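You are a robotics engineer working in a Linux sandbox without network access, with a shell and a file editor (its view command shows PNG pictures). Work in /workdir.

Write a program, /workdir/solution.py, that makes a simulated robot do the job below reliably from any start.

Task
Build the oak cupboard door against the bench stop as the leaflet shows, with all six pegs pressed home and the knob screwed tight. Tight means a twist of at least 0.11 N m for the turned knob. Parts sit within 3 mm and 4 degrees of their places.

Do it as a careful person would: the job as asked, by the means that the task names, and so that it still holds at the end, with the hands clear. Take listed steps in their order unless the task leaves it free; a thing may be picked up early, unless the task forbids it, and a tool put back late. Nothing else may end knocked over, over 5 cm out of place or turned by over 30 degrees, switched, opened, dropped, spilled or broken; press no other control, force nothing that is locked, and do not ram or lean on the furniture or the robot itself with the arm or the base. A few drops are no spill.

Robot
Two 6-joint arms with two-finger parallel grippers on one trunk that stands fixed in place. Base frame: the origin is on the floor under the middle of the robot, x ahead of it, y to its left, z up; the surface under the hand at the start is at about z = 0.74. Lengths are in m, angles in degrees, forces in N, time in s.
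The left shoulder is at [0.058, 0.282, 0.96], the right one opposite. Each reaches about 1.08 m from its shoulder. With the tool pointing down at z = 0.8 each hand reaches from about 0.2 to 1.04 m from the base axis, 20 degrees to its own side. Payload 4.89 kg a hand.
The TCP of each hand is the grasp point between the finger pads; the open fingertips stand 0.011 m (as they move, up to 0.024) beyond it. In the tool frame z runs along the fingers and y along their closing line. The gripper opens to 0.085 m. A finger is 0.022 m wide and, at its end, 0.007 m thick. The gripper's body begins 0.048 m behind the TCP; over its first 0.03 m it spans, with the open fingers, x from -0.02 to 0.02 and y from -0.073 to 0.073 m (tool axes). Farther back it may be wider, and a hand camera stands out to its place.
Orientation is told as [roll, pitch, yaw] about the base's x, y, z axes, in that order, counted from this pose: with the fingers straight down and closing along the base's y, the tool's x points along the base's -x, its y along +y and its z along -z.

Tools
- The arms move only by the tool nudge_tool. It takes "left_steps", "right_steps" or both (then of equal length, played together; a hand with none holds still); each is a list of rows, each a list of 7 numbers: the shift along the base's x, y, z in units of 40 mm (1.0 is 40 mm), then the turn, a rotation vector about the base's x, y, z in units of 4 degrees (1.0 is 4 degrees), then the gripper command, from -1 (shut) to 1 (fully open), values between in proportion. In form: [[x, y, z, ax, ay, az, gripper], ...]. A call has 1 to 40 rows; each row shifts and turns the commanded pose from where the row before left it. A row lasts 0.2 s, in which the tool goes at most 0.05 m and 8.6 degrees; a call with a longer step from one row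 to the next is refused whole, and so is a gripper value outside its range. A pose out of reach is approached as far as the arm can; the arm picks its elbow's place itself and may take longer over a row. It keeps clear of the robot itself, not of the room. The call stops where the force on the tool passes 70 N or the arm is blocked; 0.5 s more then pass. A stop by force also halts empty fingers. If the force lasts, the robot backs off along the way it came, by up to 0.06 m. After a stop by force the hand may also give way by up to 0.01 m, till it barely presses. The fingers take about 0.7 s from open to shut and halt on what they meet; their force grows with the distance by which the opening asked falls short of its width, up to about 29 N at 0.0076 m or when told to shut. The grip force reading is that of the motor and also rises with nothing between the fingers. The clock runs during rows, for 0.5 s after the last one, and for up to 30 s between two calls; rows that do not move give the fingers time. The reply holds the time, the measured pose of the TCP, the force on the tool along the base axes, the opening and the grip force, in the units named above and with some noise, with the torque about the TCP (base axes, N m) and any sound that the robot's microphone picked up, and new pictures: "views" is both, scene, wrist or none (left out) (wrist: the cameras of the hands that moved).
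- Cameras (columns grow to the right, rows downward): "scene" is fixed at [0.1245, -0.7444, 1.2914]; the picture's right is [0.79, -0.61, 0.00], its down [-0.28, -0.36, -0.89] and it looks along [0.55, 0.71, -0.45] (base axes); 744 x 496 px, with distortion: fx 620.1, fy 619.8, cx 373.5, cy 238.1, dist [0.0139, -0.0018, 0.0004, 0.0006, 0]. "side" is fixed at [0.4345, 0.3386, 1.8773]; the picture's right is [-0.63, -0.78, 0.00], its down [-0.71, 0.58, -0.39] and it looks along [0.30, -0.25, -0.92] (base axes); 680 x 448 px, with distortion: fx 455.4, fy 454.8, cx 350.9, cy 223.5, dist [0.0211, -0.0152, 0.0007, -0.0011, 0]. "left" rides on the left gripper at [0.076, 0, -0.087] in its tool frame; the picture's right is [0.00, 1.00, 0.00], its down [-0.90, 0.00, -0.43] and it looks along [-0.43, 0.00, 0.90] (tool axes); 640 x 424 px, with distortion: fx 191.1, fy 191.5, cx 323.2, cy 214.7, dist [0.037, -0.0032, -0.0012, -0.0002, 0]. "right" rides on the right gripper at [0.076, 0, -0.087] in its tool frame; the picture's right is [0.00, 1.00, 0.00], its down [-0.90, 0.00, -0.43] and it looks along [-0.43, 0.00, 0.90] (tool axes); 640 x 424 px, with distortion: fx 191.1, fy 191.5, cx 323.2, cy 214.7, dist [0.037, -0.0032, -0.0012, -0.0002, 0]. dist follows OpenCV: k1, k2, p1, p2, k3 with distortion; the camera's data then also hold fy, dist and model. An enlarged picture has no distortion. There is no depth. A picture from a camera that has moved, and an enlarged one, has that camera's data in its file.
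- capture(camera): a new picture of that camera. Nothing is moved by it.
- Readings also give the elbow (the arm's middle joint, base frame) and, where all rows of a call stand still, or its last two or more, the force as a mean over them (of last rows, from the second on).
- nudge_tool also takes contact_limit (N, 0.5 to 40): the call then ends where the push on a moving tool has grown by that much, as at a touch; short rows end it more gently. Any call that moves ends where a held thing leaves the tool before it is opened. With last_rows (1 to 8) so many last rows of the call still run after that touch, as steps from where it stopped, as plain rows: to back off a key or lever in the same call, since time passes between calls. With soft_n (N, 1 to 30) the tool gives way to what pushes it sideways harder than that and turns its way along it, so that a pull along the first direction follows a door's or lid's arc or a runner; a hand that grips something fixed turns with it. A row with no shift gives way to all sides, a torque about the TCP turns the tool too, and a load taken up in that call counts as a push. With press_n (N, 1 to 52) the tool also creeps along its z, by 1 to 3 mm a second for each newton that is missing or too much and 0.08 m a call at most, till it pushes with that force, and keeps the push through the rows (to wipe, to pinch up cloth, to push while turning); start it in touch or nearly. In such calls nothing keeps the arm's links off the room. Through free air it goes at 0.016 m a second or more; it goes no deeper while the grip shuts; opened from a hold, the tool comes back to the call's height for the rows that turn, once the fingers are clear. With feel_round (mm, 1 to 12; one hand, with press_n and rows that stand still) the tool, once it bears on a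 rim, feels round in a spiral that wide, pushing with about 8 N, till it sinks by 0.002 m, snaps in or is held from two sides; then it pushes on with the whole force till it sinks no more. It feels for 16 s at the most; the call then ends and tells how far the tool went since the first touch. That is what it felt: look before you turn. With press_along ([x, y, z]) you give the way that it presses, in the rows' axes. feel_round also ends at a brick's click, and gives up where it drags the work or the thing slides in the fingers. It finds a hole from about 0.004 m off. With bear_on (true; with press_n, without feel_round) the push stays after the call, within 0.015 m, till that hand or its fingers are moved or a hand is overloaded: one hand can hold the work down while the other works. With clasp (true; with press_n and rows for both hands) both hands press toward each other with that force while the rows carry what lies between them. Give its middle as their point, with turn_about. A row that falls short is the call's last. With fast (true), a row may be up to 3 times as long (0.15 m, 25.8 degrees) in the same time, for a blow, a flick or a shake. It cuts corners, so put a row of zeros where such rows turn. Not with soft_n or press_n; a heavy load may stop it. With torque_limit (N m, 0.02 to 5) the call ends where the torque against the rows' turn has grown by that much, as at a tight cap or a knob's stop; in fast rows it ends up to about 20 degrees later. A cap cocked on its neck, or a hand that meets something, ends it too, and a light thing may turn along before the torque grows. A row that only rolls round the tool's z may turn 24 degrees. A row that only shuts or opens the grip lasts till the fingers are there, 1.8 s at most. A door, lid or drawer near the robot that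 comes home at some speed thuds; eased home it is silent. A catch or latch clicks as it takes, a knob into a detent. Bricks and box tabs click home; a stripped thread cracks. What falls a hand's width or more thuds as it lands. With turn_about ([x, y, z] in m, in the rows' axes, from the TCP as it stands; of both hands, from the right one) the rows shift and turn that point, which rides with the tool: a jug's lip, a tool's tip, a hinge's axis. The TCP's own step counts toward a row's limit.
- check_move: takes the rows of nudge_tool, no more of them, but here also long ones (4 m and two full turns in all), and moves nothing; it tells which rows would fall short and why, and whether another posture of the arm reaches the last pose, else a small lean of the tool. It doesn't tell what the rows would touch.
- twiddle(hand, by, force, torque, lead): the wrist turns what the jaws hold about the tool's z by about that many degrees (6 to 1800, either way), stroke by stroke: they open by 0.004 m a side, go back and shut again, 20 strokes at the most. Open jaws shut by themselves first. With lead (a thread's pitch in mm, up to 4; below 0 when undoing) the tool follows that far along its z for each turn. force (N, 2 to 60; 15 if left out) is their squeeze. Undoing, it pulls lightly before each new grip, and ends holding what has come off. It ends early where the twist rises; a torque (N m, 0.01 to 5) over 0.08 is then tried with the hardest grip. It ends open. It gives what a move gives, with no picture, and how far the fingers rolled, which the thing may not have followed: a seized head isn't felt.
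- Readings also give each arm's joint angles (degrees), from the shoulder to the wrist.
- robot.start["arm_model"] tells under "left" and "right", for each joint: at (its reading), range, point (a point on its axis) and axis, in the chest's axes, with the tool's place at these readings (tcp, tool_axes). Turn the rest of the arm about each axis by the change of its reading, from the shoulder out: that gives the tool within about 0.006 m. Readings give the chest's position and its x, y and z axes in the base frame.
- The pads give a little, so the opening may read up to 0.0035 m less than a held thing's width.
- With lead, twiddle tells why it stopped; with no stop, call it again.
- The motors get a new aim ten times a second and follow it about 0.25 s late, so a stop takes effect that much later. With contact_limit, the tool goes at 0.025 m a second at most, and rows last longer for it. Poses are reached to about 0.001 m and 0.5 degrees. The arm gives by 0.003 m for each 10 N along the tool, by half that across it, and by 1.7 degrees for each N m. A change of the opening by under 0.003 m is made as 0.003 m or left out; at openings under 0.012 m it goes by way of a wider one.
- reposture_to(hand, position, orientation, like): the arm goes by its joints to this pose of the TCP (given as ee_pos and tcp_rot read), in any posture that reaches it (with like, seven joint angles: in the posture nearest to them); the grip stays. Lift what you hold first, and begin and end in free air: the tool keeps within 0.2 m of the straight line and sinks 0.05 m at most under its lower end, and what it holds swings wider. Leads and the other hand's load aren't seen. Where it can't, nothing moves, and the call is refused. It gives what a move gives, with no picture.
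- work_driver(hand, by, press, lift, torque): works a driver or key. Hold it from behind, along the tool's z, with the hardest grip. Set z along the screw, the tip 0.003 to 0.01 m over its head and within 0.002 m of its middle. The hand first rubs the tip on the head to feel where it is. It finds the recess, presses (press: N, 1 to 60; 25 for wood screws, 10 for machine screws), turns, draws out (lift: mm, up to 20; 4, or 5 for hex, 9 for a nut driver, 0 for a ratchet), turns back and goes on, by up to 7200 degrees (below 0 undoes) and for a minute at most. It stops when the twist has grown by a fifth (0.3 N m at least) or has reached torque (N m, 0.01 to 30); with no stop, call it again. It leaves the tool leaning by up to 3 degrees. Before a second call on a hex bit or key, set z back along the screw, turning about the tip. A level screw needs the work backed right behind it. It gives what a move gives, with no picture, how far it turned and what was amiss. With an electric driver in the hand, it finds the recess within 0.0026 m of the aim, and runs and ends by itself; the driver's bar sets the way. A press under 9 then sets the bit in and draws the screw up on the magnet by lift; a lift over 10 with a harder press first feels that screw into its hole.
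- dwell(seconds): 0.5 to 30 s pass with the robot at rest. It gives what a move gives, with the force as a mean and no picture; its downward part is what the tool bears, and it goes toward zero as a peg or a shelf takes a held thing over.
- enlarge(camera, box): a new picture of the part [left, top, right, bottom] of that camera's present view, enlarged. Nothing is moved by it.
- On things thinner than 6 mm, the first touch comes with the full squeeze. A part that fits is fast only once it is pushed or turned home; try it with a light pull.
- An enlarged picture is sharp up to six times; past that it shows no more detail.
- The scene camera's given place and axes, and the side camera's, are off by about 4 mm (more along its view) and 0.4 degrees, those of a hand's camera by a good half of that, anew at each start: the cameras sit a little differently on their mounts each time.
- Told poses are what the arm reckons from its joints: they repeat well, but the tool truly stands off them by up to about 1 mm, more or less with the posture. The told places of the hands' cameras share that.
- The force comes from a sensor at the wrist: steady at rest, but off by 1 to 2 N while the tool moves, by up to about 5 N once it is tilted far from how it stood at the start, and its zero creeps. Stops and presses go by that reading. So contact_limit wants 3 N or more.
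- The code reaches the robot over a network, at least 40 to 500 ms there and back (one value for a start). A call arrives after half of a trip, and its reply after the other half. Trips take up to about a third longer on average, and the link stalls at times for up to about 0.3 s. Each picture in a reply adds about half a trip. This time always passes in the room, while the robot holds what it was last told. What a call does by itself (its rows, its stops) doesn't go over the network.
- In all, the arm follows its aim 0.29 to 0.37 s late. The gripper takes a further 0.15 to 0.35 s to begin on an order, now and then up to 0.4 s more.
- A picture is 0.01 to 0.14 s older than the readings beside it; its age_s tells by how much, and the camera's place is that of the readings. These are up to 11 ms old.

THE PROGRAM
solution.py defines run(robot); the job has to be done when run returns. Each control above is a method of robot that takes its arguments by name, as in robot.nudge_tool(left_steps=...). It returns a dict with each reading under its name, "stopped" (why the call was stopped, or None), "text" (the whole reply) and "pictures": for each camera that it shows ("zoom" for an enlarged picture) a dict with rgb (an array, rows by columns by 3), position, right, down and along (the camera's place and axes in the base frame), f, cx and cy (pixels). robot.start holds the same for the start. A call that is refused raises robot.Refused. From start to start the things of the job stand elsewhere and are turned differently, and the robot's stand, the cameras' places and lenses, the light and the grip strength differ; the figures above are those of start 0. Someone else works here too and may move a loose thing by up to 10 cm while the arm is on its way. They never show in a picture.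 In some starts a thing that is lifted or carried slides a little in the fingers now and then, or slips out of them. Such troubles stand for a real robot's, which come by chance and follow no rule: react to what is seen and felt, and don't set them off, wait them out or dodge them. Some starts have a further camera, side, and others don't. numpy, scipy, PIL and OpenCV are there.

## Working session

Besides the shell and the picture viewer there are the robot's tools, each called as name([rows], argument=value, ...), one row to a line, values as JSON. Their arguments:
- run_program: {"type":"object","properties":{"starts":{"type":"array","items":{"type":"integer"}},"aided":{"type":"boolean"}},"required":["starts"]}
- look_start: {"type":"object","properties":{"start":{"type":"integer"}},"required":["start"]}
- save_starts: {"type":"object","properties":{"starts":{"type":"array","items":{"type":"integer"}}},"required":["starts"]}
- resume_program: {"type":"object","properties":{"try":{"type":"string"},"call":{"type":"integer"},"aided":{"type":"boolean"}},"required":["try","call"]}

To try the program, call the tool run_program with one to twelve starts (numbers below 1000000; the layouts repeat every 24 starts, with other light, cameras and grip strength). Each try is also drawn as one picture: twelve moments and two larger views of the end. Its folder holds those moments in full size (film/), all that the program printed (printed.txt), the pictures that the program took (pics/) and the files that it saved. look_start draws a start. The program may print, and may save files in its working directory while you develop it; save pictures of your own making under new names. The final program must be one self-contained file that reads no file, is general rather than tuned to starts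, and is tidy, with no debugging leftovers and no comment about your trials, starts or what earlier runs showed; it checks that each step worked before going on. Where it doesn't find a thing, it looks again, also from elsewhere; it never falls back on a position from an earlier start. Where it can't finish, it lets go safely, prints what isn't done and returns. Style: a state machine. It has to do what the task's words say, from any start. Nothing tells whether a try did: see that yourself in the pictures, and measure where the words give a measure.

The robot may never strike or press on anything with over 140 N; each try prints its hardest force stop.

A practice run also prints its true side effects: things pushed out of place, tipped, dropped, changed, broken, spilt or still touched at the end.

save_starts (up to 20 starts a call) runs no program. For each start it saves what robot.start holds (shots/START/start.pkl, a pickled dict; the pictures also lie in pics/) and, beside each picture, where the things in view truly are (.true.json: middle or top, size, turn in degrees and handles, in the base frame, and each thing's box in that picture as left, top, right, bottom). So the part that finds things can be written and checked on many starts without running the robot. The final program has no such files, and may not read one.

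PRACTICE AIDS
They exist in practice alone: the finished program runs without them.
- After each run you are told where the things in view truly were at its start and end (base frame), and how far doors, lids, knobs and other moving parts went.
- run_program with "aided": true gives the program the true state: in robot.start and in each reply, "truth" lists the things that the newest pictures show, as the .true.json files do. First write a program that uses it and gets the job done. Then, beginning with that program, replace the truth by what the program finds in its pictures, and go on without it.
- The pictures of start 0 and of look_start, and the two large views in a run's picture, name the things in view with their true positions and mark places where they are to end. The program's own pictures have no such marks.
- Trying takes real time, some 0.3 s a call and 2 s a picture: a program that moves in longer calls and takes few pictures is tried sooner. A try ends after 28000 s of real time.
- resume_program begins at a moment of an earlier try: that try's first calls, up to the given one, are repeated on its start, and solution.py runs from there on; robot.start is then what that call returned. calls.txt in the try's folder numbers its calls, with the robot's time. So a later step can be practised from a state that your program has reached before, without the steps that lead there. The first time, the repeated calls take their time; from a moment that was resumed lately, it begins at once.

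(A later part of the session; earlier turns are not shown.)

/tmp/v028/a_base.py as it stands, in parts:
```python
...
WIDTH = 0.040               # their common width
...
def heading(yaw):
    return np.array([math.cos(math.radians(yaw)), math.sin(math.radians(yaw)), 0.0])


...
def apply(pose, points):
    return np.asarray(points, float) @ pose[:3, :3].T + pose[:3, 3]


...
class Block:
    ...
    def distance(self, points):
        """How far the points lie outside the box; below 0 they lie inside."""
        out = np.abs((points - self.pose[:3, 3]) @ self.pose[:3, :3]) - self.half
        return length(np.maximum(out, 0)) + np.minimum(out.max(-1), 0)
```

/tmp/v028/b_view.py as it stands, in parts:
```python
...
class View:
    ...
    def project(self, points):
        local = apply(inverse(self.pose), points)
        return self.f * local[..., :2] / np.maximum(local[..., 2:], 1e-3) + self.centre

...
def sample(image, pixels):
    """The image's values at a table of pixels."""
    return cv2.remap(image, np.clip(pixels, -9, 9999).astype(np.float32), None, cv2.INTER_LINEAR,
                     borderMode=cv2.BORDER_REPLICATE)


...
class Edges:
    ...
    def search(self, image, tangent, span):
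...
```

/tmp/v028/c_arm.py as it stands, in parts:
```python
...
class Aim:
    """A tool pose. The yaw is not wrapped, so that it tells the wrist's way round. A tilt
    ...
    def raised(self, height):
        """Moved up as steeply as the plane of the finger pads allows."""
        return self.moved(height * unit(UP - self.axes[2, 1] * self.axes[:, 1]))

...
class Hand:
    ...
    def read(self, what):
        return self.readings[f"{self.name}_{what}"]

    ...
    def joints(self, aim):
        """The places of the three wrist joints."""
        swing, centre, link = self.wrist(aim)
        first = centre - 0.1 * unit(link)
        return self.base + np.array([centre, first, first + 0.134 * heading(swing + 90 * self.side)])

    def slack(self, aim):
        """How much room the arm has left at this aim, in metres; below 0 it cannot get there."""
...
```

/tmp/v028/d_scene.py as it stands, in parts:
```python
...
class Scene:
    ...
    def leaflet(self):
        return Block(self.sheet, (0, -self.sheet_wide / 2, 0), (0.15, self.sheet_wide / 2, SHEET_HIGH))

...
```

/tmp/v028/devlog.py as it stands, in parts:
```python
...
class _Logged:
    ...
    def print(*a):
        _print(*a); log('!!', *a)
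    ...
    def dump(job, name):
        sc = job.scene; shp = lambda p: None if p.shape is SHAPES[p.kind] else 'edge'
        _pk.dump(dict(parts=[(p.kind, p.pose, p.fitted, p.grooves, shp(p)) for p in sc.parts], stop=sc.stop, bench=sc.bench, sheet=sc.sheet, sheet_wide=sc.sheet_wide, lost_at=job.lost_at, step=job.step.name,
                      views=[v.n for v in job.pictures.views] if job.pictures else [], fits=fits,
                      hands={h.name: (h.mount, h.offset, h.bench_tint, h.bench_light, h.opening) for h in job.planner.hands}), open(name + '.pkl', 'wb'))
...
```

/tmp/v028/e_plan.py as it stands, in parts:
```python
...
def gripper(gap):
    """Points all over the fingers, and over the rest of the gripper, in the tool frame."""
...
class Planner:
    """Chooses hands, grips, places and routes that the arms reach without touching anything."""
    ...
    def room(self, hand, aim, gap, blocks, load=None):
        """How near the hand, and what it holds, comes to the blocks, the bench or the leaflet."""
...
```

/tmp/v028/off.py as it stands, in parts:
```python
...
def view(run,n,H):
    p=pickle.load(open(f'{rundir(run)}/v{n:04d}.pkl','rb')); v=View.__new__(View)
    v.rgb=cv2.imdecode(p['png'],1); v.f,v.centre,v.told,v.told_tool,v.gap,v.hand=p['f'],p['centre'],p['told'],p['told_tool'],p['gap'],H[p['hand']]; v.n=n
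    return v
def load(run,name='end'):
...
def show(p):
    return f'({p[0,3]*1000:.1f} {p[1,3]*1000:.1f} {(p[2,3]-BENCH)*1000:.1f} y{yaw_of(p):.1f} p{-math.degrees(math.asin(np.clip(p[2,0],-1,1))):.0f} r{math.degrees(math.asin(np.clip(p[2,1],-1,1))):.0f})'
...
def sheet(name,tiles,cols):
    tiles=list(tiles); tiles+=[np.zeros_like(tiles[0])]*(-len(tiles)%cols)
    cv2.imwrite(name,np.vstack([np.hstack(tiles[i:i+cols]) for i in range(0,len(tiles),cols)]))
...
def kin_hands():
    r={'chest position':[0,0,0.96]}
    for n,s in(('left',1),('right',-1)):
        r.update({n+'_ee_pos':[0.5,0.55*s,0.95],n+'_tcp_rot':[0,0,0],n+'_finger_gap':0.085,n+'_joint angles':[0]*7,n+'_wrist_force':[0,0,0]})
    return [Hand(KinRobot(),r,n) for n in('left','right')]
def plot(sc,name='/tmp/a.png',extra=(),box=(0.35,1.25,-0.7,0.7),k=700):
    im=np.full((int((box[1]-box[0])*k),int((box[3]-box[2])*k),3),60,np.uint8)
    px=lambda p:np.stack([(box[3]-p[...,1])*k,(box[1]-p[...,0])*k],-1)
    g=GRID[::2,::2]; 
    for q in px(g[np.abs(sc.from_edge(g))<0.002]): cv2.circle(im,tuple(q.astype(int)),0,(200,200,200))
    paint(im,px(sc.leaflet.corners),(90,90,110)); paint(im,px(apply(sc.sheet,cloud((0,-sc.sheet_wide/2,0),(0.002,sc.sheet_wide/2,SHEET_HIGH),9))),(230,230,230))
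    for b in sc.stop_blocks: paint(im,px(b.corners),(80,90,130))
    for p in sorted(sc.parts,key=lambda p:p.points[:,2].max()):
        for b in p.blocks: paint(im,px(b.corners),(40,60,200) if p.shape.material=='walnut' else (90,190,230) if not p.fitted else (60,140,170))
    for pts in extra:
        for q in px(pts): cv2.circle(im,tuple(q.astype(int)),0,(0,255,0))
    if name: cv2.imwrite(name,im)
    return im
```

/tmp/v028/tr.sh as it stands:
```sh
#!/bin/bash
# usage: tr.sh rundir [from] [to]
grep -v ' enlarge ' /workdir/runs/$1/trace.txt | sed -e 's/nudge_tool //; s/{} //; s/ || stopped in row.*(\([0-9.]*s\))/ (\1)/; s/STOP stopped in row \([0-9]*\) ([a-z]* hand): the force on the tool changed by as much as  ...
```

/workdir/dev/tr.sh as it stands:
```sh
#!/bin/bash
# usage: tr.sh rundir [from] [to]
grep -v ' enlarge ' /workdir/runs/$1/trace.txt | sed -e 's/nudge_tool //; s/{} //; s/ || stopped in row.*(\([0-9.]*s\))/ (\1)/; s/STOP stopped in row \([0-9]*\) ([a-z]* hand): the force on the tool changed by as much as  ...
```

```bash
cd /workdir/dev; cat > t4.py <<'EOF'
import re,glob,sys,numpy as np
for f in sorted(sum((glob.glob(f'/workdir/runs/{r}_*/trace.txt') for r in sys.argv[1:]),[])):
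    L=[l for l in open(f) if ' enlarge ' not in l]
    for i,l in enumerate(L):
        if "'contact_limit': 18" in l:
            j=i
            while 'fit stile' not in L[j]: j-=1
            def P(s):
                m=re.search(r'-> \[(.*?)\] \[(.*?)\] F\[(.*?)\]',s); return [np.array(eval(g)) for g in m.groups()]
            hov=P(L[j+1]); a=P(L[i-1]); b=P(l)
            pf=re.search(r'p(-?\d+) r(-?\d+)\) d (\[.*?\])',L[j-3]).groups()
            sd=re.search(r' d (\[.*?\])',L[j]).group(1)
            tries=(i-j-1)//2
            k=i
            while k<len(L)-1 and 'snap' not in L[k] and '!!' not in L[k]: k+=1
            print(f.split('/')[-2][4:].replace('start','s'),l.split()[0],f'tilt{-hov[1][1]:.0f} yaw{hov[1][2]:.0f} p{pf[0]} peg{pf[2]} st{sd} n{tries} dz {1e3*(P(L[i-2])[0][2]-a[0][2]):.1f} {1e3*(a[0][2]-b[0][2]):.1f} F',np.round(a[2]-hov[2],0).astype(int),np.round(b[2]-hov[2],0).astype(int), 'T' if 'STOP' in l else '')
EOF
python3 t4.py 028 | sed 's/, /,/g'
```

```text
s0 #298 tilt0 yaw-0 p88 peg[0.2,0.2,-0.1] st[0.3,0.1,0.3] n1 dz 9.2 6.1 F [ 1 -1  1] [1 1 2] 
s0 #314 tilt45 yaw-100 p89 peg[0.1,-0.0,-0.3] st[0.3,0.5,-0.2] n1 dz 8.6 6.3 F [1 0 1] [0 0 3] 
s0 #331 tilt-0 yaw-0 p88 peg[0.2,0.3,-0.2] st[0.3,0.4,-0.1] n1 dz 8.3 6.8 F [ 1 -2  1] [-1 -1  4] 
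s0 #520 tilt0 yaw-0 p88 peg[0.2,0.3,-0.2] st[-0.4,0.1,0.2] n1 dz 9.2 5.7 F [0 0 1] [0 0 4] 
s0 #536 tilt45 yaw120 p83 peg[-0.1,0.2,-1.8] st[-1.0,0.9,-0.1] n1 dz 8.7 5.0 F [0 1 2] [0 2 6] 
s0 #552 tilt-45 yaw60 p87 peg[0.2,0.5,-0.2] st[-0.5,-0.2,-0.5] n1 dz 8.4 5.6 F [-1  0 -1] [-2  1  4] 
s10 #159 tilt-0 yaw0 p89 peg[0.0,0.0,-0.2] st[0.2,-0.0,0.4] n1 dz 8.5 5.5 F [0 0 1] [-1  1  5] 
s10 #175 tilt0 yaw0 p89 peg[-0.0,-0.0,-0.2] st[-0.0,0.4,0.0] n1 dz 8.6 6.1 F [-1  1  1] [-1  1  3] 
s10 #190 tilt-0 yaw-0 p88 peg[0.0,-0.1,-0.1] st[0.7,0.2,-0.2] n1 dz 8.4 6.0 F [0 1 2] [-2  1  4] 
s10 #348 tilt-45 yaw-20 p88 peg[-0.2,0.0,0.0] st[-0.3,1.0,-0.7] n1 dz 8.6 6.3 F [0 0 2] [-1  0  4] 
s10 #366 tilt45 yaw60 p85 peg[-0.0,0.4,-0.7] st[0.3,0.9,-0.5] n2 dz 8.3 6.0 F [0 0 2] [0 1 6] 
s10 #382 tilt45 yaw0 p89 peg[0.0,-0.1,-0.4] st[0.2,0.2,-0.8] n1 dz 8.1 6.5 F [0 0 2] [0 0 4] 
s11 #149 tilt-0 yaw0 p88 peg[0.0,0.0,-0.1] st[0.1,0.2,0.2] n1 dz 8.1 6.3 F [0 0 1] [-1  0  3] 
s11 #164 tilt0 yaw0 p89 peg[-0.0,0.1,-0.2] st[0.2,0.5,-0.2] n1 dz 8.1 5.7 F [-1  0  2] [-1  1  6] 
s11 #183 tilt45 yaw40 p84 peg[0.1,0.3,-1.1] st[-0.0,0.3,0.2] n2 dz 8.7 4.4 F [1 1 1] [-1  3  6] 
s11 #347 tilt45 yaw-100 p86 peg[0.4,-0.2,-0.7] st[0.4,-0.2,-0.2] n1 dz 8.5 6.2 F [-1  0  2] [-2  0  4] 
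s11 #364 tilt-45 yaw-20 p88 peg[-0.4,0.1,0.1] st[-0.8,0.6,-0.8] n1 dz 7.8 6.4 F [0 1 3] [-1  0  4] 
s11 #393 tilt45 yaw-40 p87 peg[-0.0,-0.1,-0.5] st[0.5,-1.5,-0.6] n3 dz 8.9 6.1 F [1 0 3] [0 0 6] 
s12 #169 tilt-45 yaw-140 p87 peg[-0.3,-0.1,-0.1] st[0.2,0.2,-0.0] n2 dz 8.6 5.0 F [0 0 1] [0 1 2] 
s12 #185 tilt-45 yaw-160 p88 peg[-0.3,-0.0,-0.1] st[0.2,0.1,0.3] n1 dz 7.9 4.7 F [0 0 0] [-1  1  4] 
s12 #203 tilt-0 yaw-0 p89 peg[0.2,0.3,-0.1] st[0.9,0.9,-0.9] n1 dz 7.3 6.3 F [0 0 3] [ 1 -1  4] 
s12 #361 tilt45 yaw80 p88 peg[0.1,-0.2,-0.1] st[0.3,-0.0,0.1] n1 dz 7.9 5.8 F [-3  0  3] [-3  0  3] 
s12 #377 tilt45 yaw100 p87 peg[-0.1,0.2,-2.1] st[-0.0,0.4,-0.2] n1 dz 8.6 6.5 F [-1  0  2] [-1  0  2] 
s12 #404 tilt45 yaw40 p86 peg[0.1,0.5,-1.3] st[-0.1,-0.0,0.1] n2 dz 9.2 5.4 F [0 1 0] [-1  2  3] 
s13 #172 tilt-0 yaw-140 p88 peg[-0.3,-0.0,-0.1] st[0.1,0.5,-0.3] n1 dz 8.2 5.2 F [-1 -1  1] [ 0 -1  6] 
s13 #188 tilt45 yaw-80 p88 peg[-0.0,-0.1,-1.0] st[0.4,-0.1,-0.4] n1 dz 7.8 7.2 F [0 0 2] [-1  1  4] 
s13 #205 tilt0 yaw0 p87 peg[-0.5,0.0,-0.6] st[1.2,0.8,-1.5] n1 dz 6.8 6.8 F [-1  0  3] [ 0 -1  6] 
s13 #366 tilt-45 yaw40 p87 peg[0.1,0.2,-0.1] st[-0.2,-0.9,-0.6] n2 dz 8.1 6.1 F [-1  0  2] [-1 -1  5] 
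s13 #384 tilt45 yaw100 p83 peg[-0.3,0.2,-1.5] st[0.1,0.8,0.1] n2 dz 8.2 6.8 F [0 0 0] [0 0 3] 
s13 #433 tilt45 yaw0 p86 peg[0.1,0.2,-0.2] st[1.3,1.0,-0.6] n1 dz 8.1 7.1 F [0 0 2] [-2  2  4] 
s14 #198 tilt45 yaw-40 p88 peg[0.1,0.1,-1.6] st[-0.2,0.1,0.2] n1 dz 7.9 7.0 F [ 0 -1  2] [ 0 -1  4] 
s14 #215 tilt45 yaw-0 p86 peg[0.2,-0.0,-0.7] st[2.1,0.2,-0.8] n1 dz 7.6 2.0 F [-2  0  2] [-2  2  9] 
s15 #160 tilt-0 yaw-0 p89 peg[0.0,0.1,-0.2] st[-0.1,0.4,0.2] n1 dz 8.9 6.0 F [0 0 0] [-2 -1  3] 
s15 #176 tilt45 yaw-100 p87 peg[0.1,-0.1,-0.7] st[0.5,0.3,-0.0] n1 dz 8.6 5.6 F [-1  0  3] [-2  0  5] 
s15 #203 tilt45 yaw-120 p85 peg[-0.5,-0.0,-1.8] st[-0.6,-1.0,-0.2] n1 dz 8.7 5.9 F [ 0 -1  2] [-1  0  4] 
s15 #371 tilt-45 yaw20 p86 peg[-0.6,0.0,0.1] st[-0.3,-0.2,-0.1] n6 dz 9.2 6.4 F [0 0 2] [-1  0  4] 
s15 #396 tilt45 yaw-40 p86 peg[-0.0,-0.3,-0.8] st[-1.0,0.1,0.5] n1 dz 9.1 6.2 F [-1  0  1] [0 0 3] 
s15 #421 tilt45 yaw-100 p88 peg[-0.1,-0.1,-0.7] st[-0.2,-0.8,-0.3] n1 dz 8.6 6.5 F [-1  0  1] [0 0 4] 
s16 #167 tilt45 yaw40 p86 peg[0.0,0.2,-1.0] st[0.6,0.0,-0.1] n1 dz 8.8 5.9 F [0 0 2] [-1  1  4] 
s16 #185 tilt45 yaw40 p83 peg[0.1,0.3,-1.8] st[0.2,-0.0,0.1] n2 dz 8.3 6.2 F [0 0 1] [0 0 4] 
s16 #230 tilt-0 yaw0 p88 peg[-0.0,0.2,-0.3] st[0.8,0.2,-1.2] n1 dz 8.2 3.8 F [-1  0  3] [-4  0  8] 
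s16 #403 tilt45 yaw100 p86 peg[-0.3,0.1,-1.3] st[0.2,1.0,-0.4] n3 dz 7.6 7.2 F [-1  0  2] [-2  0  5] 
s4 #201 tilt-0 yaw-0 p89 peg[-0.1,0.1,-0.3] st[0.0,-0.1,-0.1] n1 dz 9.0 6.4 F [0 0 1] [-1  0  3] 
s4 #217 tilt45 yaw-40 p85 peg[0.4,-0.2,-1.0] st[1.2,-0.9,-0.5] n1 dz 8.0 6.5 F [0 0 2] [1 0 4] 
s4 #235 tilt45 yaw0 p86 peg[0.5,0.3,-1.1] st[1.3,0.6,-0.3] n1 dz 8.6 6.9 F [1 0 2] [0 0 4] 
s4 #396 tilt45 yaw40 p84 peg[0.2,0.3,-1.3] st[-0.2,-0.1,0.1] n2 dz 8.4 6.3 F [0 0 2] [2 0 4] 
s4 #421 tilt45 yaw-100 p87 peg[-0.0,0.0,-0.3] st[-0.6,-0.9,-0.1] n1 dz 8.2 6.2 F [-1 -1  3] [-1 -1  4] 
s4 #446 tilt45 yaw-100 p87 peg[-0.2,0.1,-0.7] st[-0.8,-0.6,-0.2] n1 dz 8.0 6.3 F [1 0 2] [0 0 3] 
s6 #196 tilt-0 yaw-140 p88 peg[0.3,0.3,-0.6] st[0.5,-0.1,-0.1] n1 dz 8.4 6.2 F [0 0 2] [0 0 5] 
s6 #237 tilt45 yaw-120 p87 peg[0.2,-0.1,-0.9] st[1.0,0.0,0.2] n1 dz 8.5 5.4 F [-2 -1  2] [-2 -1  4] 
s6 #263 tilt45 yaw-120 p85 peg[-0.3,-0.2,-1.1] st[1.0,0.3,0.5] n6 dz 9.4 4.8 F [0 0 0] [-1  0  4] 
s6 #443 tilt45 yaw80 p89 peg[-0.1,-0.0,-0.0] st[0.0,-1.0,0.2] n1 dz 7.9 7.0 F [0 0 3] [-1  1  6] 
s6 #470 tilt45 yaw120 p85 peg[0.1,0.3,-1.3] st[0.4,0.2,-0.1] n2 dz 8.2 6.1 F [-1  0  3] [ 1 -2  6] 
s6 #495 tilt45 yaw40 p86 peg[0.2,0.0,-1.7] st[-0.4,-0.8,0.7] n1 dz 7.8 6.2 F [0 0 0] [0 2 4] 
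s8 #189 tilt-0 yaw0 p89 peg[0.2,0.1,-0.1] st[0.0,0.3,-0.2] n1 dz 7.9 5.0 F [ 0 -1  1] [3 1 5] 
s8 #206 tilt-45 yaw80 p87 peg[-0.0,-0.1,0.0] st[-0.3,0.7,-0.4] n1 dz 8.3 5.9 F [-1  0  2] [-2  0  4] 
s8 #224 tilt45 yaw80 p86 peg[0.1,0.2,-1.1] st[-0.4,0.8,-0.5] n1 dz 8.6 6.5 F [0 1 2] [-2  0  4] 
s8 #384 tilt45 yaw-40 p84 peg[0.3,-0.2,-2.2] st[-0.0,0.1,-0.2] n2 dz 8.8 6.2 F [ 1 -1  1] [0 0 3] 
s8 #400 tilt45 yaw-80 p85 peg[-0.1,-0.2,-1.2] st[0.1,-0.7,-0.4] n1 dz 8.1 6.1 F [ 0 -1  4] [ 0 -1  6] 
s8 #427 tilt45 yaw40 p85 peg[0.3,0.2,-1.7] st[-0.4,-0.1,0.2] n2 dz 9.3 6.0 F [0 2 2] [-1  2  4] 
s9 #224 tilt45 yaw-80 p88 peg[0.3,-0.0,-0.5] st[0.4,-0.6,-0.4] n1 dz 7.6 6.2 F [0 0 3] [-1 -1  4] 
s9 #240 tilt-45 yaw100 p87 peg[0.1,0.8,-0.2] st[0.4,-0.2,-0.5] n1 dz 8.6 6.6 F [-1  0  2] [0 0 4] 
s9 #258 tilt-45 yaw80 p87 peg[0.3,0.9,-0.2] st[0.4,-0.5,-0.2] n1 dz 7.4 4.7 F [0 0 1] [0 1 5] 
s9 #426 tilt45 yaw80 p90 peg[-0.1,-0.0,-0.1] st[-0.0,-0.2,0.3] n1 dz 8.1 6.5 F [-1  1  2] [-1  2  4] 
s9 #453 tilt45 yaw80 p84 peg[0.2,0.4,-1.2] st[0.1,0.2,-0.0] n2 dz 8.3 6.9 F [0 1 1] [-1  1  4] 
s9 #581 tilt45 yaw-120 p86 peg[-0.2,-0.4,-0.8] st[-0.5,1.1,0.2] n1 dz 7.7 6.8 F [-1 -2  1] [-2 -2  3] 
```

```bash
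cd /workdir/dev; cat > t4.py <<'EOF'
import re,glob,sys,pickle,numpy as np,math
sys.path.insert(0,'.')
from off import *
rows=[]
for f in sorted(sum((glob.glob(f'/workdir/runs/{r}_*/trace.txt') for r in sys.argv[1:]),[])):
    L=[l for l in open(f) if ' enlarge ' not in l]
    fits=pickle.load(open(f.replace('trace.txt','end.pkl'),'rb'))['fits']
    for i,l in enumerate(L):
        if "'contact_limit': 18" in l:
            j=i
            while 'fit stile' not in L[j]: j-=1
            def P(s):
                m=re.search(r'-> \[(.*?)\] \[(.*?)\] F\[(.*?)\]',s); return [np.array(eval(g)) for g in m.groups()]
            hov=P(L[j+1]); vn=int(re.search(r' v (\d+)',L[j-3]).group(1))
            ff=[x for x in fits if x[0]==(vn,)]; st=[x for x in fits if x[0]==(vn+1,)][0]
            sl=[apply(x[3],(0.028,0,0))-apply(ff[0][2],(0.028,0,0)) for x in ff]
            h=heading(hov[1][2]); c=heading(hov[1][2]+90); n=(i-j-1)//2
            off=[(0, 0), (1, 0), (-1, 0), (0, 1), (0, -1), (2, 0), (-2, 0)][n-1]
            e=st[3][:3,3]-st[2][:3,3]
            rows.append((round(-hov[1][1]/45),*[round(1e3*s@h,1) for s in sl],round(1e3*sl[0]@c,1),round(1e3*e@h,1),2*off[0],f.split('/')[-2][2:]+l.split()[0]))
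for t in (1,-1):
  print('tilt',t)
  for r in sorted(r for r in rows if r[0]==t): print(*r[1:],end=' | ')
EOF
python3 t4.py 027 028
```

```text
tilt 1
-0.9 -2.7 1.4 -0.4 0.0 0 8_start12#361 | -0.4 -2.2 0.7 0.1 -0.9 0 8_start6#443 | -0.1 -2.3 1.7 0.2 -0.2 0 8_start9#426 | 0.5 -0.0 0.9 -0.4 0.2 0 8_start10#382 | 0.7 0.2 1.0 0.1 -0.6 0 8_start0#314 | 0.9 0.0 1.4 0.2 1.3 0 7_start4#420 | 0.9 0.6 1.4 0.8 0.7 0 8_start9#224 | 1.0 0.5 1.4 -0.6 0.5 0 7_start7#427 | 1.0 0.5 1.4 0.3 -0.3 0 8_start14#198 | 1.1 0.4 1.5 -0.7 0.8 0 8_start4#446 | 1.1 0.4 1.6 0.5 -0.3 0 8_start15#176 | 1.1 0.7 1.5 -0.3 1.2 -2 7_start3#414 | 1.2 0.7 1.7 -0.3 0.8 0 8_start15#421 | 1.4 1.0 1.7 -0.1 0.2 0 8_start13#188 | 1.5 1.1 1.9 -0.2 1.0 0 8_start4#421 | 1.6 1.0 2.0 0.9 -0.5 0 8_start6#237 | 1.6 1.2 1.9 -0.2 1.4 -2 8_start11#393 | 1.8 -4.3 2.1 -0.0 0.4 0 8_start12#377 | 1.8 1.5 2.2 1.1 0.9 -2 8_start16#403 | 1.9 1.6 2.8 -0.6 -0.8 0 8_start15#396 | 2.0 1.4 2.7 0.2 0.4 0 8_start16#167 | 2.1 -4.0 2.5 -0.3 0.7 0 8_start8#224 | 2.1 1.7 2.3 0.6 1.3 0 8_start13#433 | 2.2 1.9 2.5 -0.1 2.1 0 8_start14#215 | 2.3 -3.7 2.7 -0.2 0.2 2 7_start8#360 | 2.3 1.9 2.8 -0.2 -0.8 0 8_start6#495 | 2.3 2.0 3.2 0.8 0.1 0 8_start11#347 | 2.4 2.0 2.7 0.0 -0.7 0 8_start9#581 | 2.4 2.0 2.7 -0.0 1.7 0 7_start4#188 | 2.4 2.2 2.7 -0.9 0.5 0 7_start7#377 | 2.5 2.0 2.9 0.7 -0.1 2 8_start12#404 | 2.5 2.1 2.7 0.4 0.9 0 7_start7#176 | 2.5 2.2 2.8 0.7 -0.3 2 7_start8#403 | 2.5 2.2 2.8 0.7 -0.1 2 7_start5#414 | 2.5 2.2 2.9 0.2 0.1 0 7_start4#395 | 2.6 -0.6 3.0 -1.1 1.2 0 8_start15#203 | 2.6 2.1 2.8 -0.7 -0.0 2 8_start6#470 | 2.6 2.2 3.0 0.8 1.3 0 8_start4#235 | 2.6 2.3 2.9 -0.5 0.7 0 8_start8#400 | 2.6 2.3 3.1 0.4 0.9 2 8_start10#366 | 2.7 2.3 2.9 0.1 -0.4 2 8_start8#427 | 2.7 2.3 3.0 -0.5 -0.7 4 8_start6#263 | 2.8 -1.1 3.1 -0.0 1.1 0 7_start7#402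 | 2.8 2.5 3.1 -0.1 0.2 0 7_start8#199 | 2.8 2.5 3.1 0.3 1.5 0 8_start4#217 | 2.9 2.6 3.3 -0.4 1.6 2 7_start4#208 | 2.9 2.6 3.3 0.0 -0.7 2 7_start6#224 | 3.1 2.4 3.1 0.1 0.3 2 7_start3#377 | 3.1 2.6 3.4 0.5 0.2 2 8_start11#183 | 3.1 2.7 3.4 0.0 -0.6 2 7_start3#169 | 3.2 3.0 3.5 0.1 -0.1 2 8_start8#384 | 3.3 2.8 4.3 -0.3 2.1 0 7_start6#449 | 3.4 -0.6 3.9 -0.3 0.2 2 8_start9#453 | 3.4 3.1 3.8 0.3 -0.2 2 8_start4#396 | 3.5 3.0 3.8 -0.1 1.3 0 8_start0#536 | 3.5 3.1 4.0 0.8 1.5 0 7_start5#387 | 3.5 3.2 3.9 0.5 0.8 2 8_start13#384 | 3.7 3.2 4.0 0.6 0.1 2 8_start16#185 | 3.8 3.3 4.3 -0.2 0.8 2 7_start6#424 | tilt -1
-2.9 -2.9 3.2 0.3 -0.4 4 8_start15#371 | -1.9 -2.2 4.3 0.1 0.2 0 7_start3#185 | -1.8 -2.2 2.7 -0.0 -1.1 2 7_start7#203 | -1.7 -1.6 2.9 -0.1 0.3 2 7_start8#181 | -1.6 -5.2 2.5 0.0 -0.7 2 8_start13#366 | -1.4 -4.5 -1.0 0.1 0.6 0 8_start8#206 | -1.4 -1.7 2.1 -0.0 -0.9 0 8_start11#364 | -1.2 -5.1 3.4 -0.1 -0.3 2 8_start12#169 | -1.1 -1.5 2.5 -0.0 -0.7 0 8_start10#348 | -0.9 -2.8 -0.2 0.0 -0.3 0 7_start5#371 | -0.9 -1.2 0.4 0.1 -0.4 0 8_start0#552 | -0.8 -4.3 -0.4 0.1 -0.5 0 7_start8#376 | -0.7 -4.7 -0.2 -0.1 -0.3 0 8_start12#185 | -0.6 -5.7 -0.4 -0.3 -0.4 0 8_start9#258 | -0.5 -5.5 -0.2 -0.2 -0.2 0 8_start9#240 | 
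```

```bash
cd /workdir/dev; W=200 ./tr.sh 028_start16 395 | grep -v STATE | head -34
```

```text
#397 L n3 d[0.4,1.0,-8.2] g-1.00 -> [0.6262,-0.0141,0.8054] [0.2,-44.8,99.7] F[0.0,0.7,-1.2] gap 0.0133 t=747.5
#398 {cl4} L n1 d[0.2,-0.1,-9.0] g-1.00 -> [0.6264,-0.0141,0.8028] [0.2,-44.9,99.7] F[0.9,0.4,-1.0] gap 0.0133 t=748.7 TOUCH
#399 L n3 d[0.0,1.5,2.5] g-1.00 -> [0.6266,-0.0122,0.8053] [0.2,-44.9,100.2] F[0.4,0.6,-1.8] gap 0.0133 t=750.1
#400 {cl4} L n1 d[-0.1,-0.1,-9.0] g-1.00 -> [0.6264,-0.0125,0.8027] [0.3,-44.9,100.1] F[0.5,0.9,-0.6] gap 0.0133 t=751.3 TOUCH
#401 L n3 d[0.7,-4.0,2.6] g-1.00 -> [0.627,-0.0168,0.8051] [-0.4,-45.1,100.1] F[0.3,0.6,-1.6] gap 0.0133 t=752.6
#402 {cl4} L n1 d[0.0,0.1,-8.9] g-1.00 -> [0.6268,-0.0167,0.7975] [-0.3,-45.2,100.1] F[-0.9,1.2,1.3] gap 0.0133 t=753.8
#403 {cl18} L n1 d[0.1,0.1,-7.4] g-1.00 -> [0.6269,-0.0167,0.7903] [-0.2,-45.2,100.0] F[-2.0,0.4,3.7] gap 0.0133 t=754.9
#404 L n1 d[0.0,0.0,0.0] g-0.43 -> [0.6269,-0.0167,0.7901] [-0.2,-45.3,100.0] F[0.2,0.8,-0.9] gap 0.0248 t=756.5
#405 L n11 d[-3.7,20.0,39.1] g-1.00 -> [0.6237,0.0036,0.8289] [-0.2,0.1,100.0] F[-0.6,0.6,-0.3] gap 0.0 t=759.5
#406 {cl4} L n2 d[-0.1,-0.1,-35.0] g-1.00 -> [0.624,0.0032,0.808] [-0.2,0.1,100.0] F[-0.7,0.7,-0.5] gap 0.0 t=761.4 TOUCH
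#407 L n10 d[-0.7,0.2,-16.1] g-1.00 -> [0.6235,0.0035,0.8017] [-0.1,0.0,100.1] F[-2.5,2.3,17.7] gap 0.0 t=764.1 || heard: snap
#408 L n5 d[0.0,0.0,44.0] g-1.00 -> [0.6226,0.0034,0.8365] [0.2,-0.1,100.1] F[-0.7,0.6,-0.4] gap 0.0 t=765.9
>> stand_peg peg left (957.4 243.7 6.6 y-94.9 p-0 r0) aim [85.0,-45.0,0.0] gap 0.024 cost 0.57 to (623.3 128.4 36.0 y-80.0 p90 r0) [100.0,45.0,0.0]
>> reach peg left (957.4 243.7 6.6 y-94.9 p-0 r0) aim [85.0,-45.0,0.0] gap 0.024 cost 0.23 
#409 L n15 d[335.5,252.9,-26.1] g-0.43 -> [0.9581,0.2566,0.8102] [0.4,45.2,85.3] F[-2.9,1.8,0.5] gap 0.0241 t=770.2
>> fit peg v 410 (957.7 244.1 6.6 y-95.6 p-0 r0) d [0.2,0.4,0.0] h1.00 s1.00
#411 {cl4} L n3 d[0.5,0.3,-48.1] g-0.43 -> [0.9588,0.2572,0.7647] [0.0,45.0,84.2] F[-2.5,1.7,1.4] gap 0.0241 t=773.3 TOUCH
#412 L n3 d[0.1,-0.5,1.0] g-0.43 -> [0.9595,0.2562,0.7657] [0.0,45.0,84.3] F[-2.3,1.7,0.6] gap 0.0241 t=774.6
#413 L n1 d[0.0,0.0,0.0] g-1.00 -> [0.9595,0.2562,0.7657] [0.0,45.0,84.3] F[-2.3,1.9,0.5] gap 0.0133 t=776.2
>> !! the pegs in the closing stile: no free route for the left hand
#414 L n1 d[0.0,0.0,0.0] g-0.43 -> [0.9595,0.2562,0.7657] [0.0,45.0,84.3] F[-2.4,1.8,0.6] gap 0.0245 t=777.8
>> !! letting go: no free route for the left hand
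>> !! letting go: no free route for the left hand
>> !! letting go: no free route for the left hand
>> !! letting go: no free route for the left hand
>> !! letting go: no free route for the left hand
>> !! letting go: no free route for the left hand
>> !! letting go: no free route for the left hand
>> !! letting go: no free route for the left hand
#415 L n1 d[0.0,0.0,0.0] g-0.14 -> [0.9595,0.2562,0.7657] [0.0,45.0,84.3] F[-2.2,1.8,0.6] gap 0.0364 t=779.5
#416 {cl15} L n5 d[-9.9,-0.1,60.0] g-0.14 -> [0.9487,0.2564,0.8255] [0.0,45.0,84.3] F[-2.7,1.9,0.3] gap 0.0364 t=782.7
#417 R n1 d[0.0,0.0,0.0] g1.00 -> [0.499,-0.5484,0.9498] [-0.2,-0.1,0.0] F[-0.3,0.8,-0.3] gap 0.0853 t=783.7
#418 {cl15} R n5 d[-9.9,0.3,60.0] g1.00 -> [0.4888,-0.5482,1.0101] [-0.2,-0.1,0.0] F[-0.1,0.5,-0.4] gap 0.0853 t=786.9
>> !! Not done: the pegs in the closing stile; the knob screwed tight; the door against the stop
```

```bash
cd /workdir/dev; cat > t1.py <<'EOF'
from off import *
sc,H,d=load('028_start16'); P=Planner(sc,kin_hands()); h=P.hands[0]
print(show(sc.sheet),sc.sheet_wide)
a=Aim((0.9595,0.2562,0.7657),84.3,-45,0)
for z in (0,0.02,0.04,0.06,0.09,0.12):
    b=a.raised(z); f,body=(apply(b.pose,p) for p in gripper(0.024)); print(z,round(h.slack(b),4),round(P.room(h,b,0.024,[]),4), sc.leaflet.distance(body).min(), sc.leaflet.distance(h.joints(b)))
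plot(sc,extra=[apply(a.pose,np.concatenate(gripper(0.024))),h.joints(a)])
EOF
python3 t1.py
```

```text
(882.0 -47.0 0.0 y-0.5 p30 r0) 0.42201894521713257
0 -0.0017 0.021 0.08161389815669579 [0.26413262 0.27319062 0.40285835]
0.02 -0.0019 0.041 0.08216979005681713 [0.26509495 0.27756663 0.40630313]
0.04 -0.0027 0.0588 0.08392085843314612 [0.26642939 0.28222925 0.40996295]
0.06 -0.004 0.0588 0.08679600545146361 [0.2681304  0.28716453 0.41383209]
0.09 -0.0068 0.0588 0.0909089965098066 [0.27135373 0.29504854 0.42001557]
0.12 -0.0107 0.0588 0.0909089965098066 [0.27551712 0.30346963 0.42663703]
```

```bash
cd /workdir/dev; grep -h '>> groove\|>> !!' ../runs/028_start9/trace.txt | head -30; W=200 ./tr.sh 028_start9 455 590 | grep -v STATE | grep -v '^#[0-9]* L n[0-9]* d[^>]*>[^>]*R n' | grep -v '>> fit \(stile\|rail\)' | cut -c1-200 | head -70
```

```text
>> groove (603.9 65.3 0.0 y109.8 p-0 r0) 1 True
>> groove (603.9 65.3 0.0 y109.8 p-0 r0) -1 True
>> groove (685.6 267.3 0.0 y125.4 p-0 r0) 1 True
>> groove (685.6 267.3 0.0 y125.4 p-0 r0) -1 True
>> groove (730.2 534.7 0.0 y117.9 p-0 r0) 1 False
>> groove (730.2 534.7 0.0 y117.9 p-0 r0) -1 True
>> !! the rails in the hinge stile: the grooves that were seen do not add up
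>> groove (685.5 267.3 0.0 y125.3 p-0 r0) 1 True
>> groove (685.5 267.3 0.0 y125.3 p-0 r0) -1 True
>> groove (730.2 534.5 0.0 y117.9 p-0 r0) 1 False
>> groove (730.2 534.5 0.0 y117.9 p-0 r0) -1 True
>> !! the rails in the hinge stile: the grooves that were seen do not add up
>> groove (730.5 534.9 0.0 y117.9 p-0 r0) 1 False
>> groove (730.5 534.9 0.0 y117.9 p-0 r0) -1 True
>> groove (685.6 267.3 0.0 y125.4 p-0 r0) 1 True
>> groove (685.6 267.3 0.0 y125.4 p-0 r0) -1 False
>> !! the pegs in the closing stile: the peg was pushed aside and has to be looked for
>> !! the pegs in the closing stile: the peg is not where it was
>> !! the pegs in the closing stile: the peg is not where it was
>> !! the pegs in the closing stile: the peg is not where it was
>> !! the pegs in the closing stile: the peg is not where it was
>> !! The door is built.
#455 L n11 d[3.9,19.8,39.4] g-1.00 -> [0.7241,0.1261,0.8281] [-0.1,0.1,80.0] F[-0.2,0.6,-0.3] gap 0.0 t=968.6
#456 {cl4} L n2 d[-0.1,0.1,-35.0] g-1.00 -> [0.7243,0.1261,0.8071] [-0.1,0.0,80.0] F[0.2,0.5,-0.3] gap 0.0 t=970.6 TOUCH
#457 L n10 d[-0.5,0.3,-16.1] g-1.00 -> [0.7244,0.1258,0.801] [-0.1,0.0,80.0] F[-1.6,2.6,17.2] gap 0.0 t=973.5 || heard: snap
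#458 L n5 d[0.0,0.0,44.0] g-1.00 -> [0.7231,0.1259,0.8353] [0.2,0.1,80.0] F[-0.1,0.6,-0.7] gap 0.0 t=975.3
#459 L n26 d[183.0,152.6,-40.8] g-1.00 -> [0.9057,0.2788,0.7941] [0.0,0.0,-74.8] F[-0.1,0.6,0.1] gap 0.0 t=983.0
#460 {cl4} L n2 d[0.3,0.0,-29.9] g-1.00 -> [0.906,0.2787,0.7643] [0.0,0.0,-74.7] F[-0.3,0.8,-0.6] gap 0.0 t=985.1
#461 {cl6} L n4 d[11.8,-43.4,0.0] g-1.00 -> [0.9176,0.2357,0.7644] [0.0,0.0,-74.7] F[-0.4,1.1,-0.5] gap 0.0 t=987.8
#462 L n2 d[-2.0,6.7,0.0] g-1.00 -> [0.9156,0.2423,0.764] [-0.1,0.0,-74.7] F[-0.3,0.8,-0.1] gap 0.0 t=989.1
>> !! the pegs in the closing stile: the peg was pushed aside and has to be looked for
#463 L n18 d[-415.8,307.8,184.2] g1.00 -> [0.4993,0.5504,0.9483] [0.3,0.0,-0.2] F[0.0,0.5,-0.6] gap 0.0853 t=993.6
>> found 1.3s rack(851.4 285.6 0.0 y91.2 p-0 r0)1.00 knob(944.9 -247.6 20.0 y0.0 p90 r0)1.00 peg(1067.8 676.4 6.6 y-98.6 p-0 r0)0.62 missing {}
>> lay peg left (1067.8 676.4 6.6 y-98.6 p-0 r0) aim [-9.0,45.0,0.0] gap 0.047 cost 2.59 to (800.0 470.0 6.3 y-90.0 p-0 r0) [-0.0,45.0,0.0]
>> reach peg left (1067.8 676.4 6.6 y-98.6 p-0 r0) aim [-9.0,45.0,0.0] gap 0.047 cost 2.42 
#483 L n19 d[553.1,118.5,-140.3] g0.11 -> [1.0532,0.6681,0.8073] [-0.1,-44.6,-8.6] F[-0.2,0.0,-0.6] gap 0.0472 t=1022.4
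>> fit peg v 484 (1068.5 683.0 6.6 y-103.5 p-0 r0) d [0.8,6.6,0.0] h0.14 s0.38
>> !! the pegs in the closing stile: the peg is not where it was
#485 L n18 d[-553.2,-118.3,140.5] g1.00 -> [0.4998,0.5508,0.9479] [0.0,0.0,-0.1] F[0.2,0.4,-0.6] gap 0.0853 t=1027.2
>> found 1.2s rack(851.4 285.6 0.0 y91.3 p-0 r0)1.00 knob(944.9 -247.6 20.0 y0.0 p90 r0)1.00 peg(1046.4 677.4 6.6 y-96.5 p-0 r0)0.65 missing {}
>> lay peg left (1046.4 677.4 6.6 y-96.5 p-0 r0) aim [-7.0,45.0,0.0] gap 0.047 cost 2.56 to (800.0 490.0 6.3 y-90.0 p-0 r0) [-0.0,45.0,0.0]
>> reach peg left (1046.4 677.4 6.6 y-96.5 p-0 r0) aim [-7.0,45.0,0.0] gap 0.047 cost 2.41 
#505 L n18 d[532.2,119.1,-140.1] g0.11 -> [1.0311,0.6694,0.8074] [-0.1,-44.7,-6.5] F[-0.6,0.0,-0.4] gap 0.0472 t=1055.8
>> fit peg v 506 (1048.7 677.0 6.6 y-108.1 p-0 r0) d [2.3,-0.4,0.0] h0.29 s0.55
>> !! the pegs in the closing stile: the peg is not where it was
#507 L n17 d[-531.8,-119.1,140.5] g1.00 -> [0.4993,0.5499,0.948] [0.1,-0.3,0.0] F[-0.2,0.8,-0.5] gap 0.0853 t=1060.4
>> found 1.2s rack(851.4 285.8 0.0 y91.3 p-0 r0)0.98 knob(945.3 -247.6 20.0 y0.0 p90 r0)0.99 peg(1045.9 677.8 6.6 y-98.1 p-0 r0)0.71 missing {}
>> lay peg left (1045.9 677.8 6.6 y-98.1 p-0 r0) aim [-8.0,45.0,0.0] gap 0.047 cost 2.81 to (800.0 490.0 6.3 y-90.0 p-0 r0) [-0.0,45.0,0.0]
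>> reach peg left (1045.9 677.8 6.6 y-98.1 p-0 r0) aim [-8.0,45.0,0.0] gap 0.047 cost 2.66 
#527 L n18 d[531.6,119.7,-140.1] g0.11 -> [1.0314,0.67,0.8091] [0.0,-44.8,-8.2] F[-0.4,0.4,-0.7] gap 0.0472 t=1088.8
>> fit peg v 528 (1051.2 682.1 6.6 y-103.5 p-0 r0) d [5.3,4.3,0.0] h0.18 s0.33
>> !! the pegs in the closing stile: the peg is not where it was
#529 L n17 d[-531.4,-119.9,139.9] g1.00 -> [0.4997,0.55,0.949] [0.2,-0.2,-0.2] F[-0.1,1.5,-0.9] gap 0.0853 t=1093.4
>> found 1.0s rack(851.3 285.5 0.0 y91.3 p-0 r0)1.00 peg(1045.6 677.4 6.6 y-100.3 p-0 r0)0.63 knob(944.9 -247.2 20.0 y0.0 p90 r0)0.99 missing {}
>> lay peg left (1045.6 677.4 6.6 y-100.3 p-0 r0) aim [-10.0,45.0,0.0] gap 0.047 cost 3.07 to (800.0 490.0 6.3 y-90.0 p-0 r0) [-0.0,45.0,0.0]
>> reach peg left (1045.6 677.4 6.6 y-100.3 p-0 r0) aim [-10.0,45.0,0.0] gap 0.047 cost 2.91 
#549 L n18 d[530.8,120.0,-140.2] g0.11 -> [1.0303,0.6696,0.8074] [0.0,-44.9,-10.4] F[-0.2,-0.2,-0.4] gap 0.0472 t=1122.0
>> fit peg v 550 (1045.6 681.9 6.6 y-107.5 p-0 r0) d [0.0,4.5,0.0] h0.08 s0.49
>> !! the pegs in the closing stile: the peg is not where it was
#551 L n17 d[-530.6,-119.8,140.5] g1.00 -> [0.4999,0.5498,0.9486] [0.2,0.0,-0.3] F[0.0,0.9,-1.2] gap 0.0853 t=1126.6
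>> found 1.2s rack(851.3 285.5 0.0 y91.3 p-0 r0)1.00 knob(944.9 -247.2 20.0 y0.0 p90 r0)1.00 peg(923.8 217.6 6.6 y41.1 p-0 r0)0.99 missing {}
>> stand_peg peg left (923.8 217.6 6.6 y41.1 p-0 r0) aim [-139.0,-45.0,0.0] gap 0.024 cost 0.68 to (725.3 -124.0 36.0 y60.0 p90 r0) [-120.0,45.0,-0.0]
>> reach peg left (923.8 217.6 6.6 y41.1 p-0 r0) aim [-139.0,-45.0,0.0] gap 0.024 cost 0.34 
#571 L n25 d[414.2,-340.5,-139.3] g-0.43 -> [0.9139,0.2093,0.8095] [0.0,45.2,-138.8] F[-0.4,0.9,-0.5] gap 0.0245 t=1156.3
>> fit peg v 572 (923.8 216.9 6.6 y40.5 p-0 r0) d [0.0,-0.8,0.0] h0.98 s1.00
#573 {cl4} L n3 d[0.1,-0.7,-48.1] g-0.43 -> [0.9143,0.2089,0.7637] [-0.1,45.2,-139.4] F[0.2,1.1,0.6] gap 0.0245 t=1159.7 TOUCH
#574 L n3 d[-0.1,-0.2,1.0] g-0.43 -> [0.9142,0.209,0.7649] [0.0,44.7,-139.8] F[-0.2,0.7,-0.6] gap 0.0245 t=1161.2
#575 L n1 d[0.0,0.0,0.0] g-1.00 -> [0.9142,0.209,0.7649] [0.0,44.7,-139.8] F[-0.2,0.7,-0.7] gap 0.013 t=1162.9
#576 L n22 d[-179.3,-316.3,47.1] g-1.00 -> [0.7348,-0.1073,0.8116] [0.3,-45.0,-120.2] F[-0.8,-0.1,-1.5] gap 0.013 t=1168.3
>> fit peg v 577 (725.0 -124.3 59.8 y-117.1 p86 r-0) d [-0.2,-0.4,-0.8] h0.92 s1.00
>> fit peg v 577 (725.0 -124.4 59.9 y-115.9 p87 r-0) d [-0.3,-0.5,-0.8] h0.92 s1.00
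>> fit peg v 577 (725.1 -124.2 59.8 y-117.9 p85 r-0) d [-0.1,-0.2,-0.9] h0.92 s1.00
#579 L n3 d[-0.9,1.0,-7.9] g-1.00 -> [0.7342,-0.1065,0.8035] [0.3,-45.0,-120.2] F[-0.6,0.4,-1.2] gap 0.013 t=1170.5
#580 {cl4} L n1 d[-0.1,0.1,-8.9] g-1.00 -> [0.7337,-0.1069,0.7958] [0.3,-45.1,-120.2] F[-1.7,-1.3,0.2] gap 0.0133 t=1171.8
#581 {cl18} L n1 d[0.1,0.2,-7.3] g-1.00 -> [0.7342,-0.1066,0.789] [0.2,-45.3,-120.2] F[-2.3,-1.3,2.2] gap 0.0133 t=1172.9
#582 L n1 d[0.0,0.0,0.0] g-0.43 -> [0.7341,-0.1063,0.7878] [-0.4,-45.1,-119.7] F[-0.8,-0.3,-1.2] gap 0.0241 t=1174.5
#583 L n11 d[-8.8,-17.7,39.9] g-1.00 -> [0.7254,-0.1237,0.8277] [0.2,-0.1,-119.9] F[0.4,0.5,-0.2] gap 0.0 t=1177.6
#584 {cl4} L n2 d[-0.0,-0.1,-34.9] g-1.00 -> [0.7256,-0.1241,0.8073] [0.1,-0.1,-119.9] F[-0.6,0.8,0.7] gap 0.0 t=1179.5 TOUCH
#585 L n10 d[-0.3,0.1,-16.3] g-1.00 -> [0.7256,-0.1245,0.8009] [0.0,0.1,-120.0] F[-3.1,2.1,15.3] gap 0.0 t=1182.4 || heard: snap
#586 L n5 d[0.0,0.0,44.0] g-1.00 -> [0.725,-0.124,0.8353] [-0.3,0.1,-119.9] F[-0.6,0.5,-0.8] gap 0.0 t=1184.3
>> start_knob knob right (944.9 -247.2 20.0 y0.0 p90 r0) aim [-0.0,0.0,0.0] gap 0.039 cost 0.33 to (719.8 -61.6 41.0 y0.0 p90 r0) [-0.0,0.0,0.0]
>> reach knob right (944.9 -247.2 20.0 y0.0 p90 r0) aim [-0.0,0.0,0.0] gap 0.039 cost 0.18 
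#587 L n21 d[-225.2,674.0,113.3] g1.00 -> [0.5004,0.5491,0.9488] [-0.2,0.5,-0.2] F[-0.3,0.2,-0.5] gap 0.0853 t=1189.8
#588 R n17 d[444.8,303.0,-129.5] g-0.09 -> [0.9439,-0.2476,0.8197] [0.0,0.2,0.0] F[-0.8,0.4,-0.5] gap 0.0389 t=1194.1
>> fit knob v 589 (945.2 -247.5 20.0 y0.0 p90 r0) d [0.3,-0.2,0.0] h1.00
#590 {cl4} R n3 d[0.4,-0.2,-44.8] g-0.09 -> [0.9442,-0.2477,0.7748] [0.0,0.2,0.0] F[-0.7,0.7,0.0] gap 0.0389 t=1197.1
```

```bash
cd /workdir/dev; cat > t5.py <<'EOF'
# groove profiles of all runs
from off import *
import re
T=[];R=[]
for f in sorted(sum((glob.glob(f'/workdir/runs/{r}*/trace.txt') for r in sys.argv[1:]),[])):
    run=f.split('/')[-2]; sc,H,d=load(run); L=open(f).read().split('\n')
    for i,l in enumerate(L):
        m=re.match(r'>> groove \((\S+) (\S+) \S+ y(\S+) .*\) (-?1) (True|False)',l)
        if not m: continue
        vn=int(re.search(r' v (\d+)',L[i-1]).group(1)); v=view(run,vn,H); side=int(m.group(4))
        pose=[x for x in d['fits'] if x[0]==(vn,)][0][2]
        along, height = np.meshgrid(np.arange(-0.05, 0.05, 0.001), np.arange(0.03, -0.008, -0.0005))
        face = apply(pose, np.dstack([along, np.full_like(along, side * WIDTH / 2), height]))
        im=sample(v.red, v.project(face)); p0=np.median(im,1)
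        top = np.argmax(p0[:32] - p0[3:35]) + 2
        p = p0[top + 8:top + 34]; dk=np.minimum.accumulate(p); s=((p-dk)/(p+dk+10)).max()
        R.append((s,run,vn,im,p0,top))
R.sort(key=lambda r:r[0]); print(np.round([r[0] for r in R],2))
pickle.dump(R,open('/tmp/grooves.pkl','wb'))
for s,run,vn,im,p0,top in R:
    if 0.04<s<0.24:
        t=cv2.cvtColor(cv2.resize(np.clip(im*1.5,0,255).astype(np.uint8),(200,152)),cv2.COLOR_GRAY2BGR)
        cv2.polylines(t,[np.c_[p0*0.8,np.arange(len(p0))*2].astype(np.int32)],False,(0,255,0))
        cv2.putText(t,f'{run[2:].replace("start","")} {vn} {s:.2f}',(60,12),0,0.4,(0,0,255)); T.append(t)
sheet('/tmp/a.png',T,7)
EOF
python3 t5.py 026 027 028
```

```text
[0.   0.   0.   0.   0.   0.   0.   0.   0.   0.   0.   0.   0.   0.
 0.   0.   0.   0.   0.   0.   0.   0.   0.   0.   0.   0.   0.   0.
 0.   0.   0.   0.   0.   0.   0.   0.   0.   0.   0.   0.   0.   0.
 0.01 0.01 0.01 0.04 0.12 0.13 0.18 0.18 0.19 0.22 0.23 0.23 0.23 0.23
 0.24 0.24 0.25 0.25 0.25 0.25 0.25 0.26 0.26 0.27 0.27 0.27 0.27 0.28
 0.28 0.28 0.28 0.28 0.28 0.28 0.29 0.29 0.29 0.3  0.3  0.3  0.3  0.3
 0.31 0.31 0.31 0.31 0.31 0.31 0.31 0.32 0.33 0.33 0.33 0.34 0.35 0.35
 0.35 0.35 0.35 0.35 0.35 0.36 0.36 0.36 0.36 0.37 0.37 0.37 0.37 0.38
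 0.38 0.38 0.38 0.39 0.4  0.4  0.4  0.41 0.42 0.42 0.42 0.43 0.44 0.44
 0.44 0.44 0.45 0.45 0.45 0.46 0.46 0.47 0.47 0.49 0.49 0.51 0.53 0.55
 0.56 0.6 ]
```

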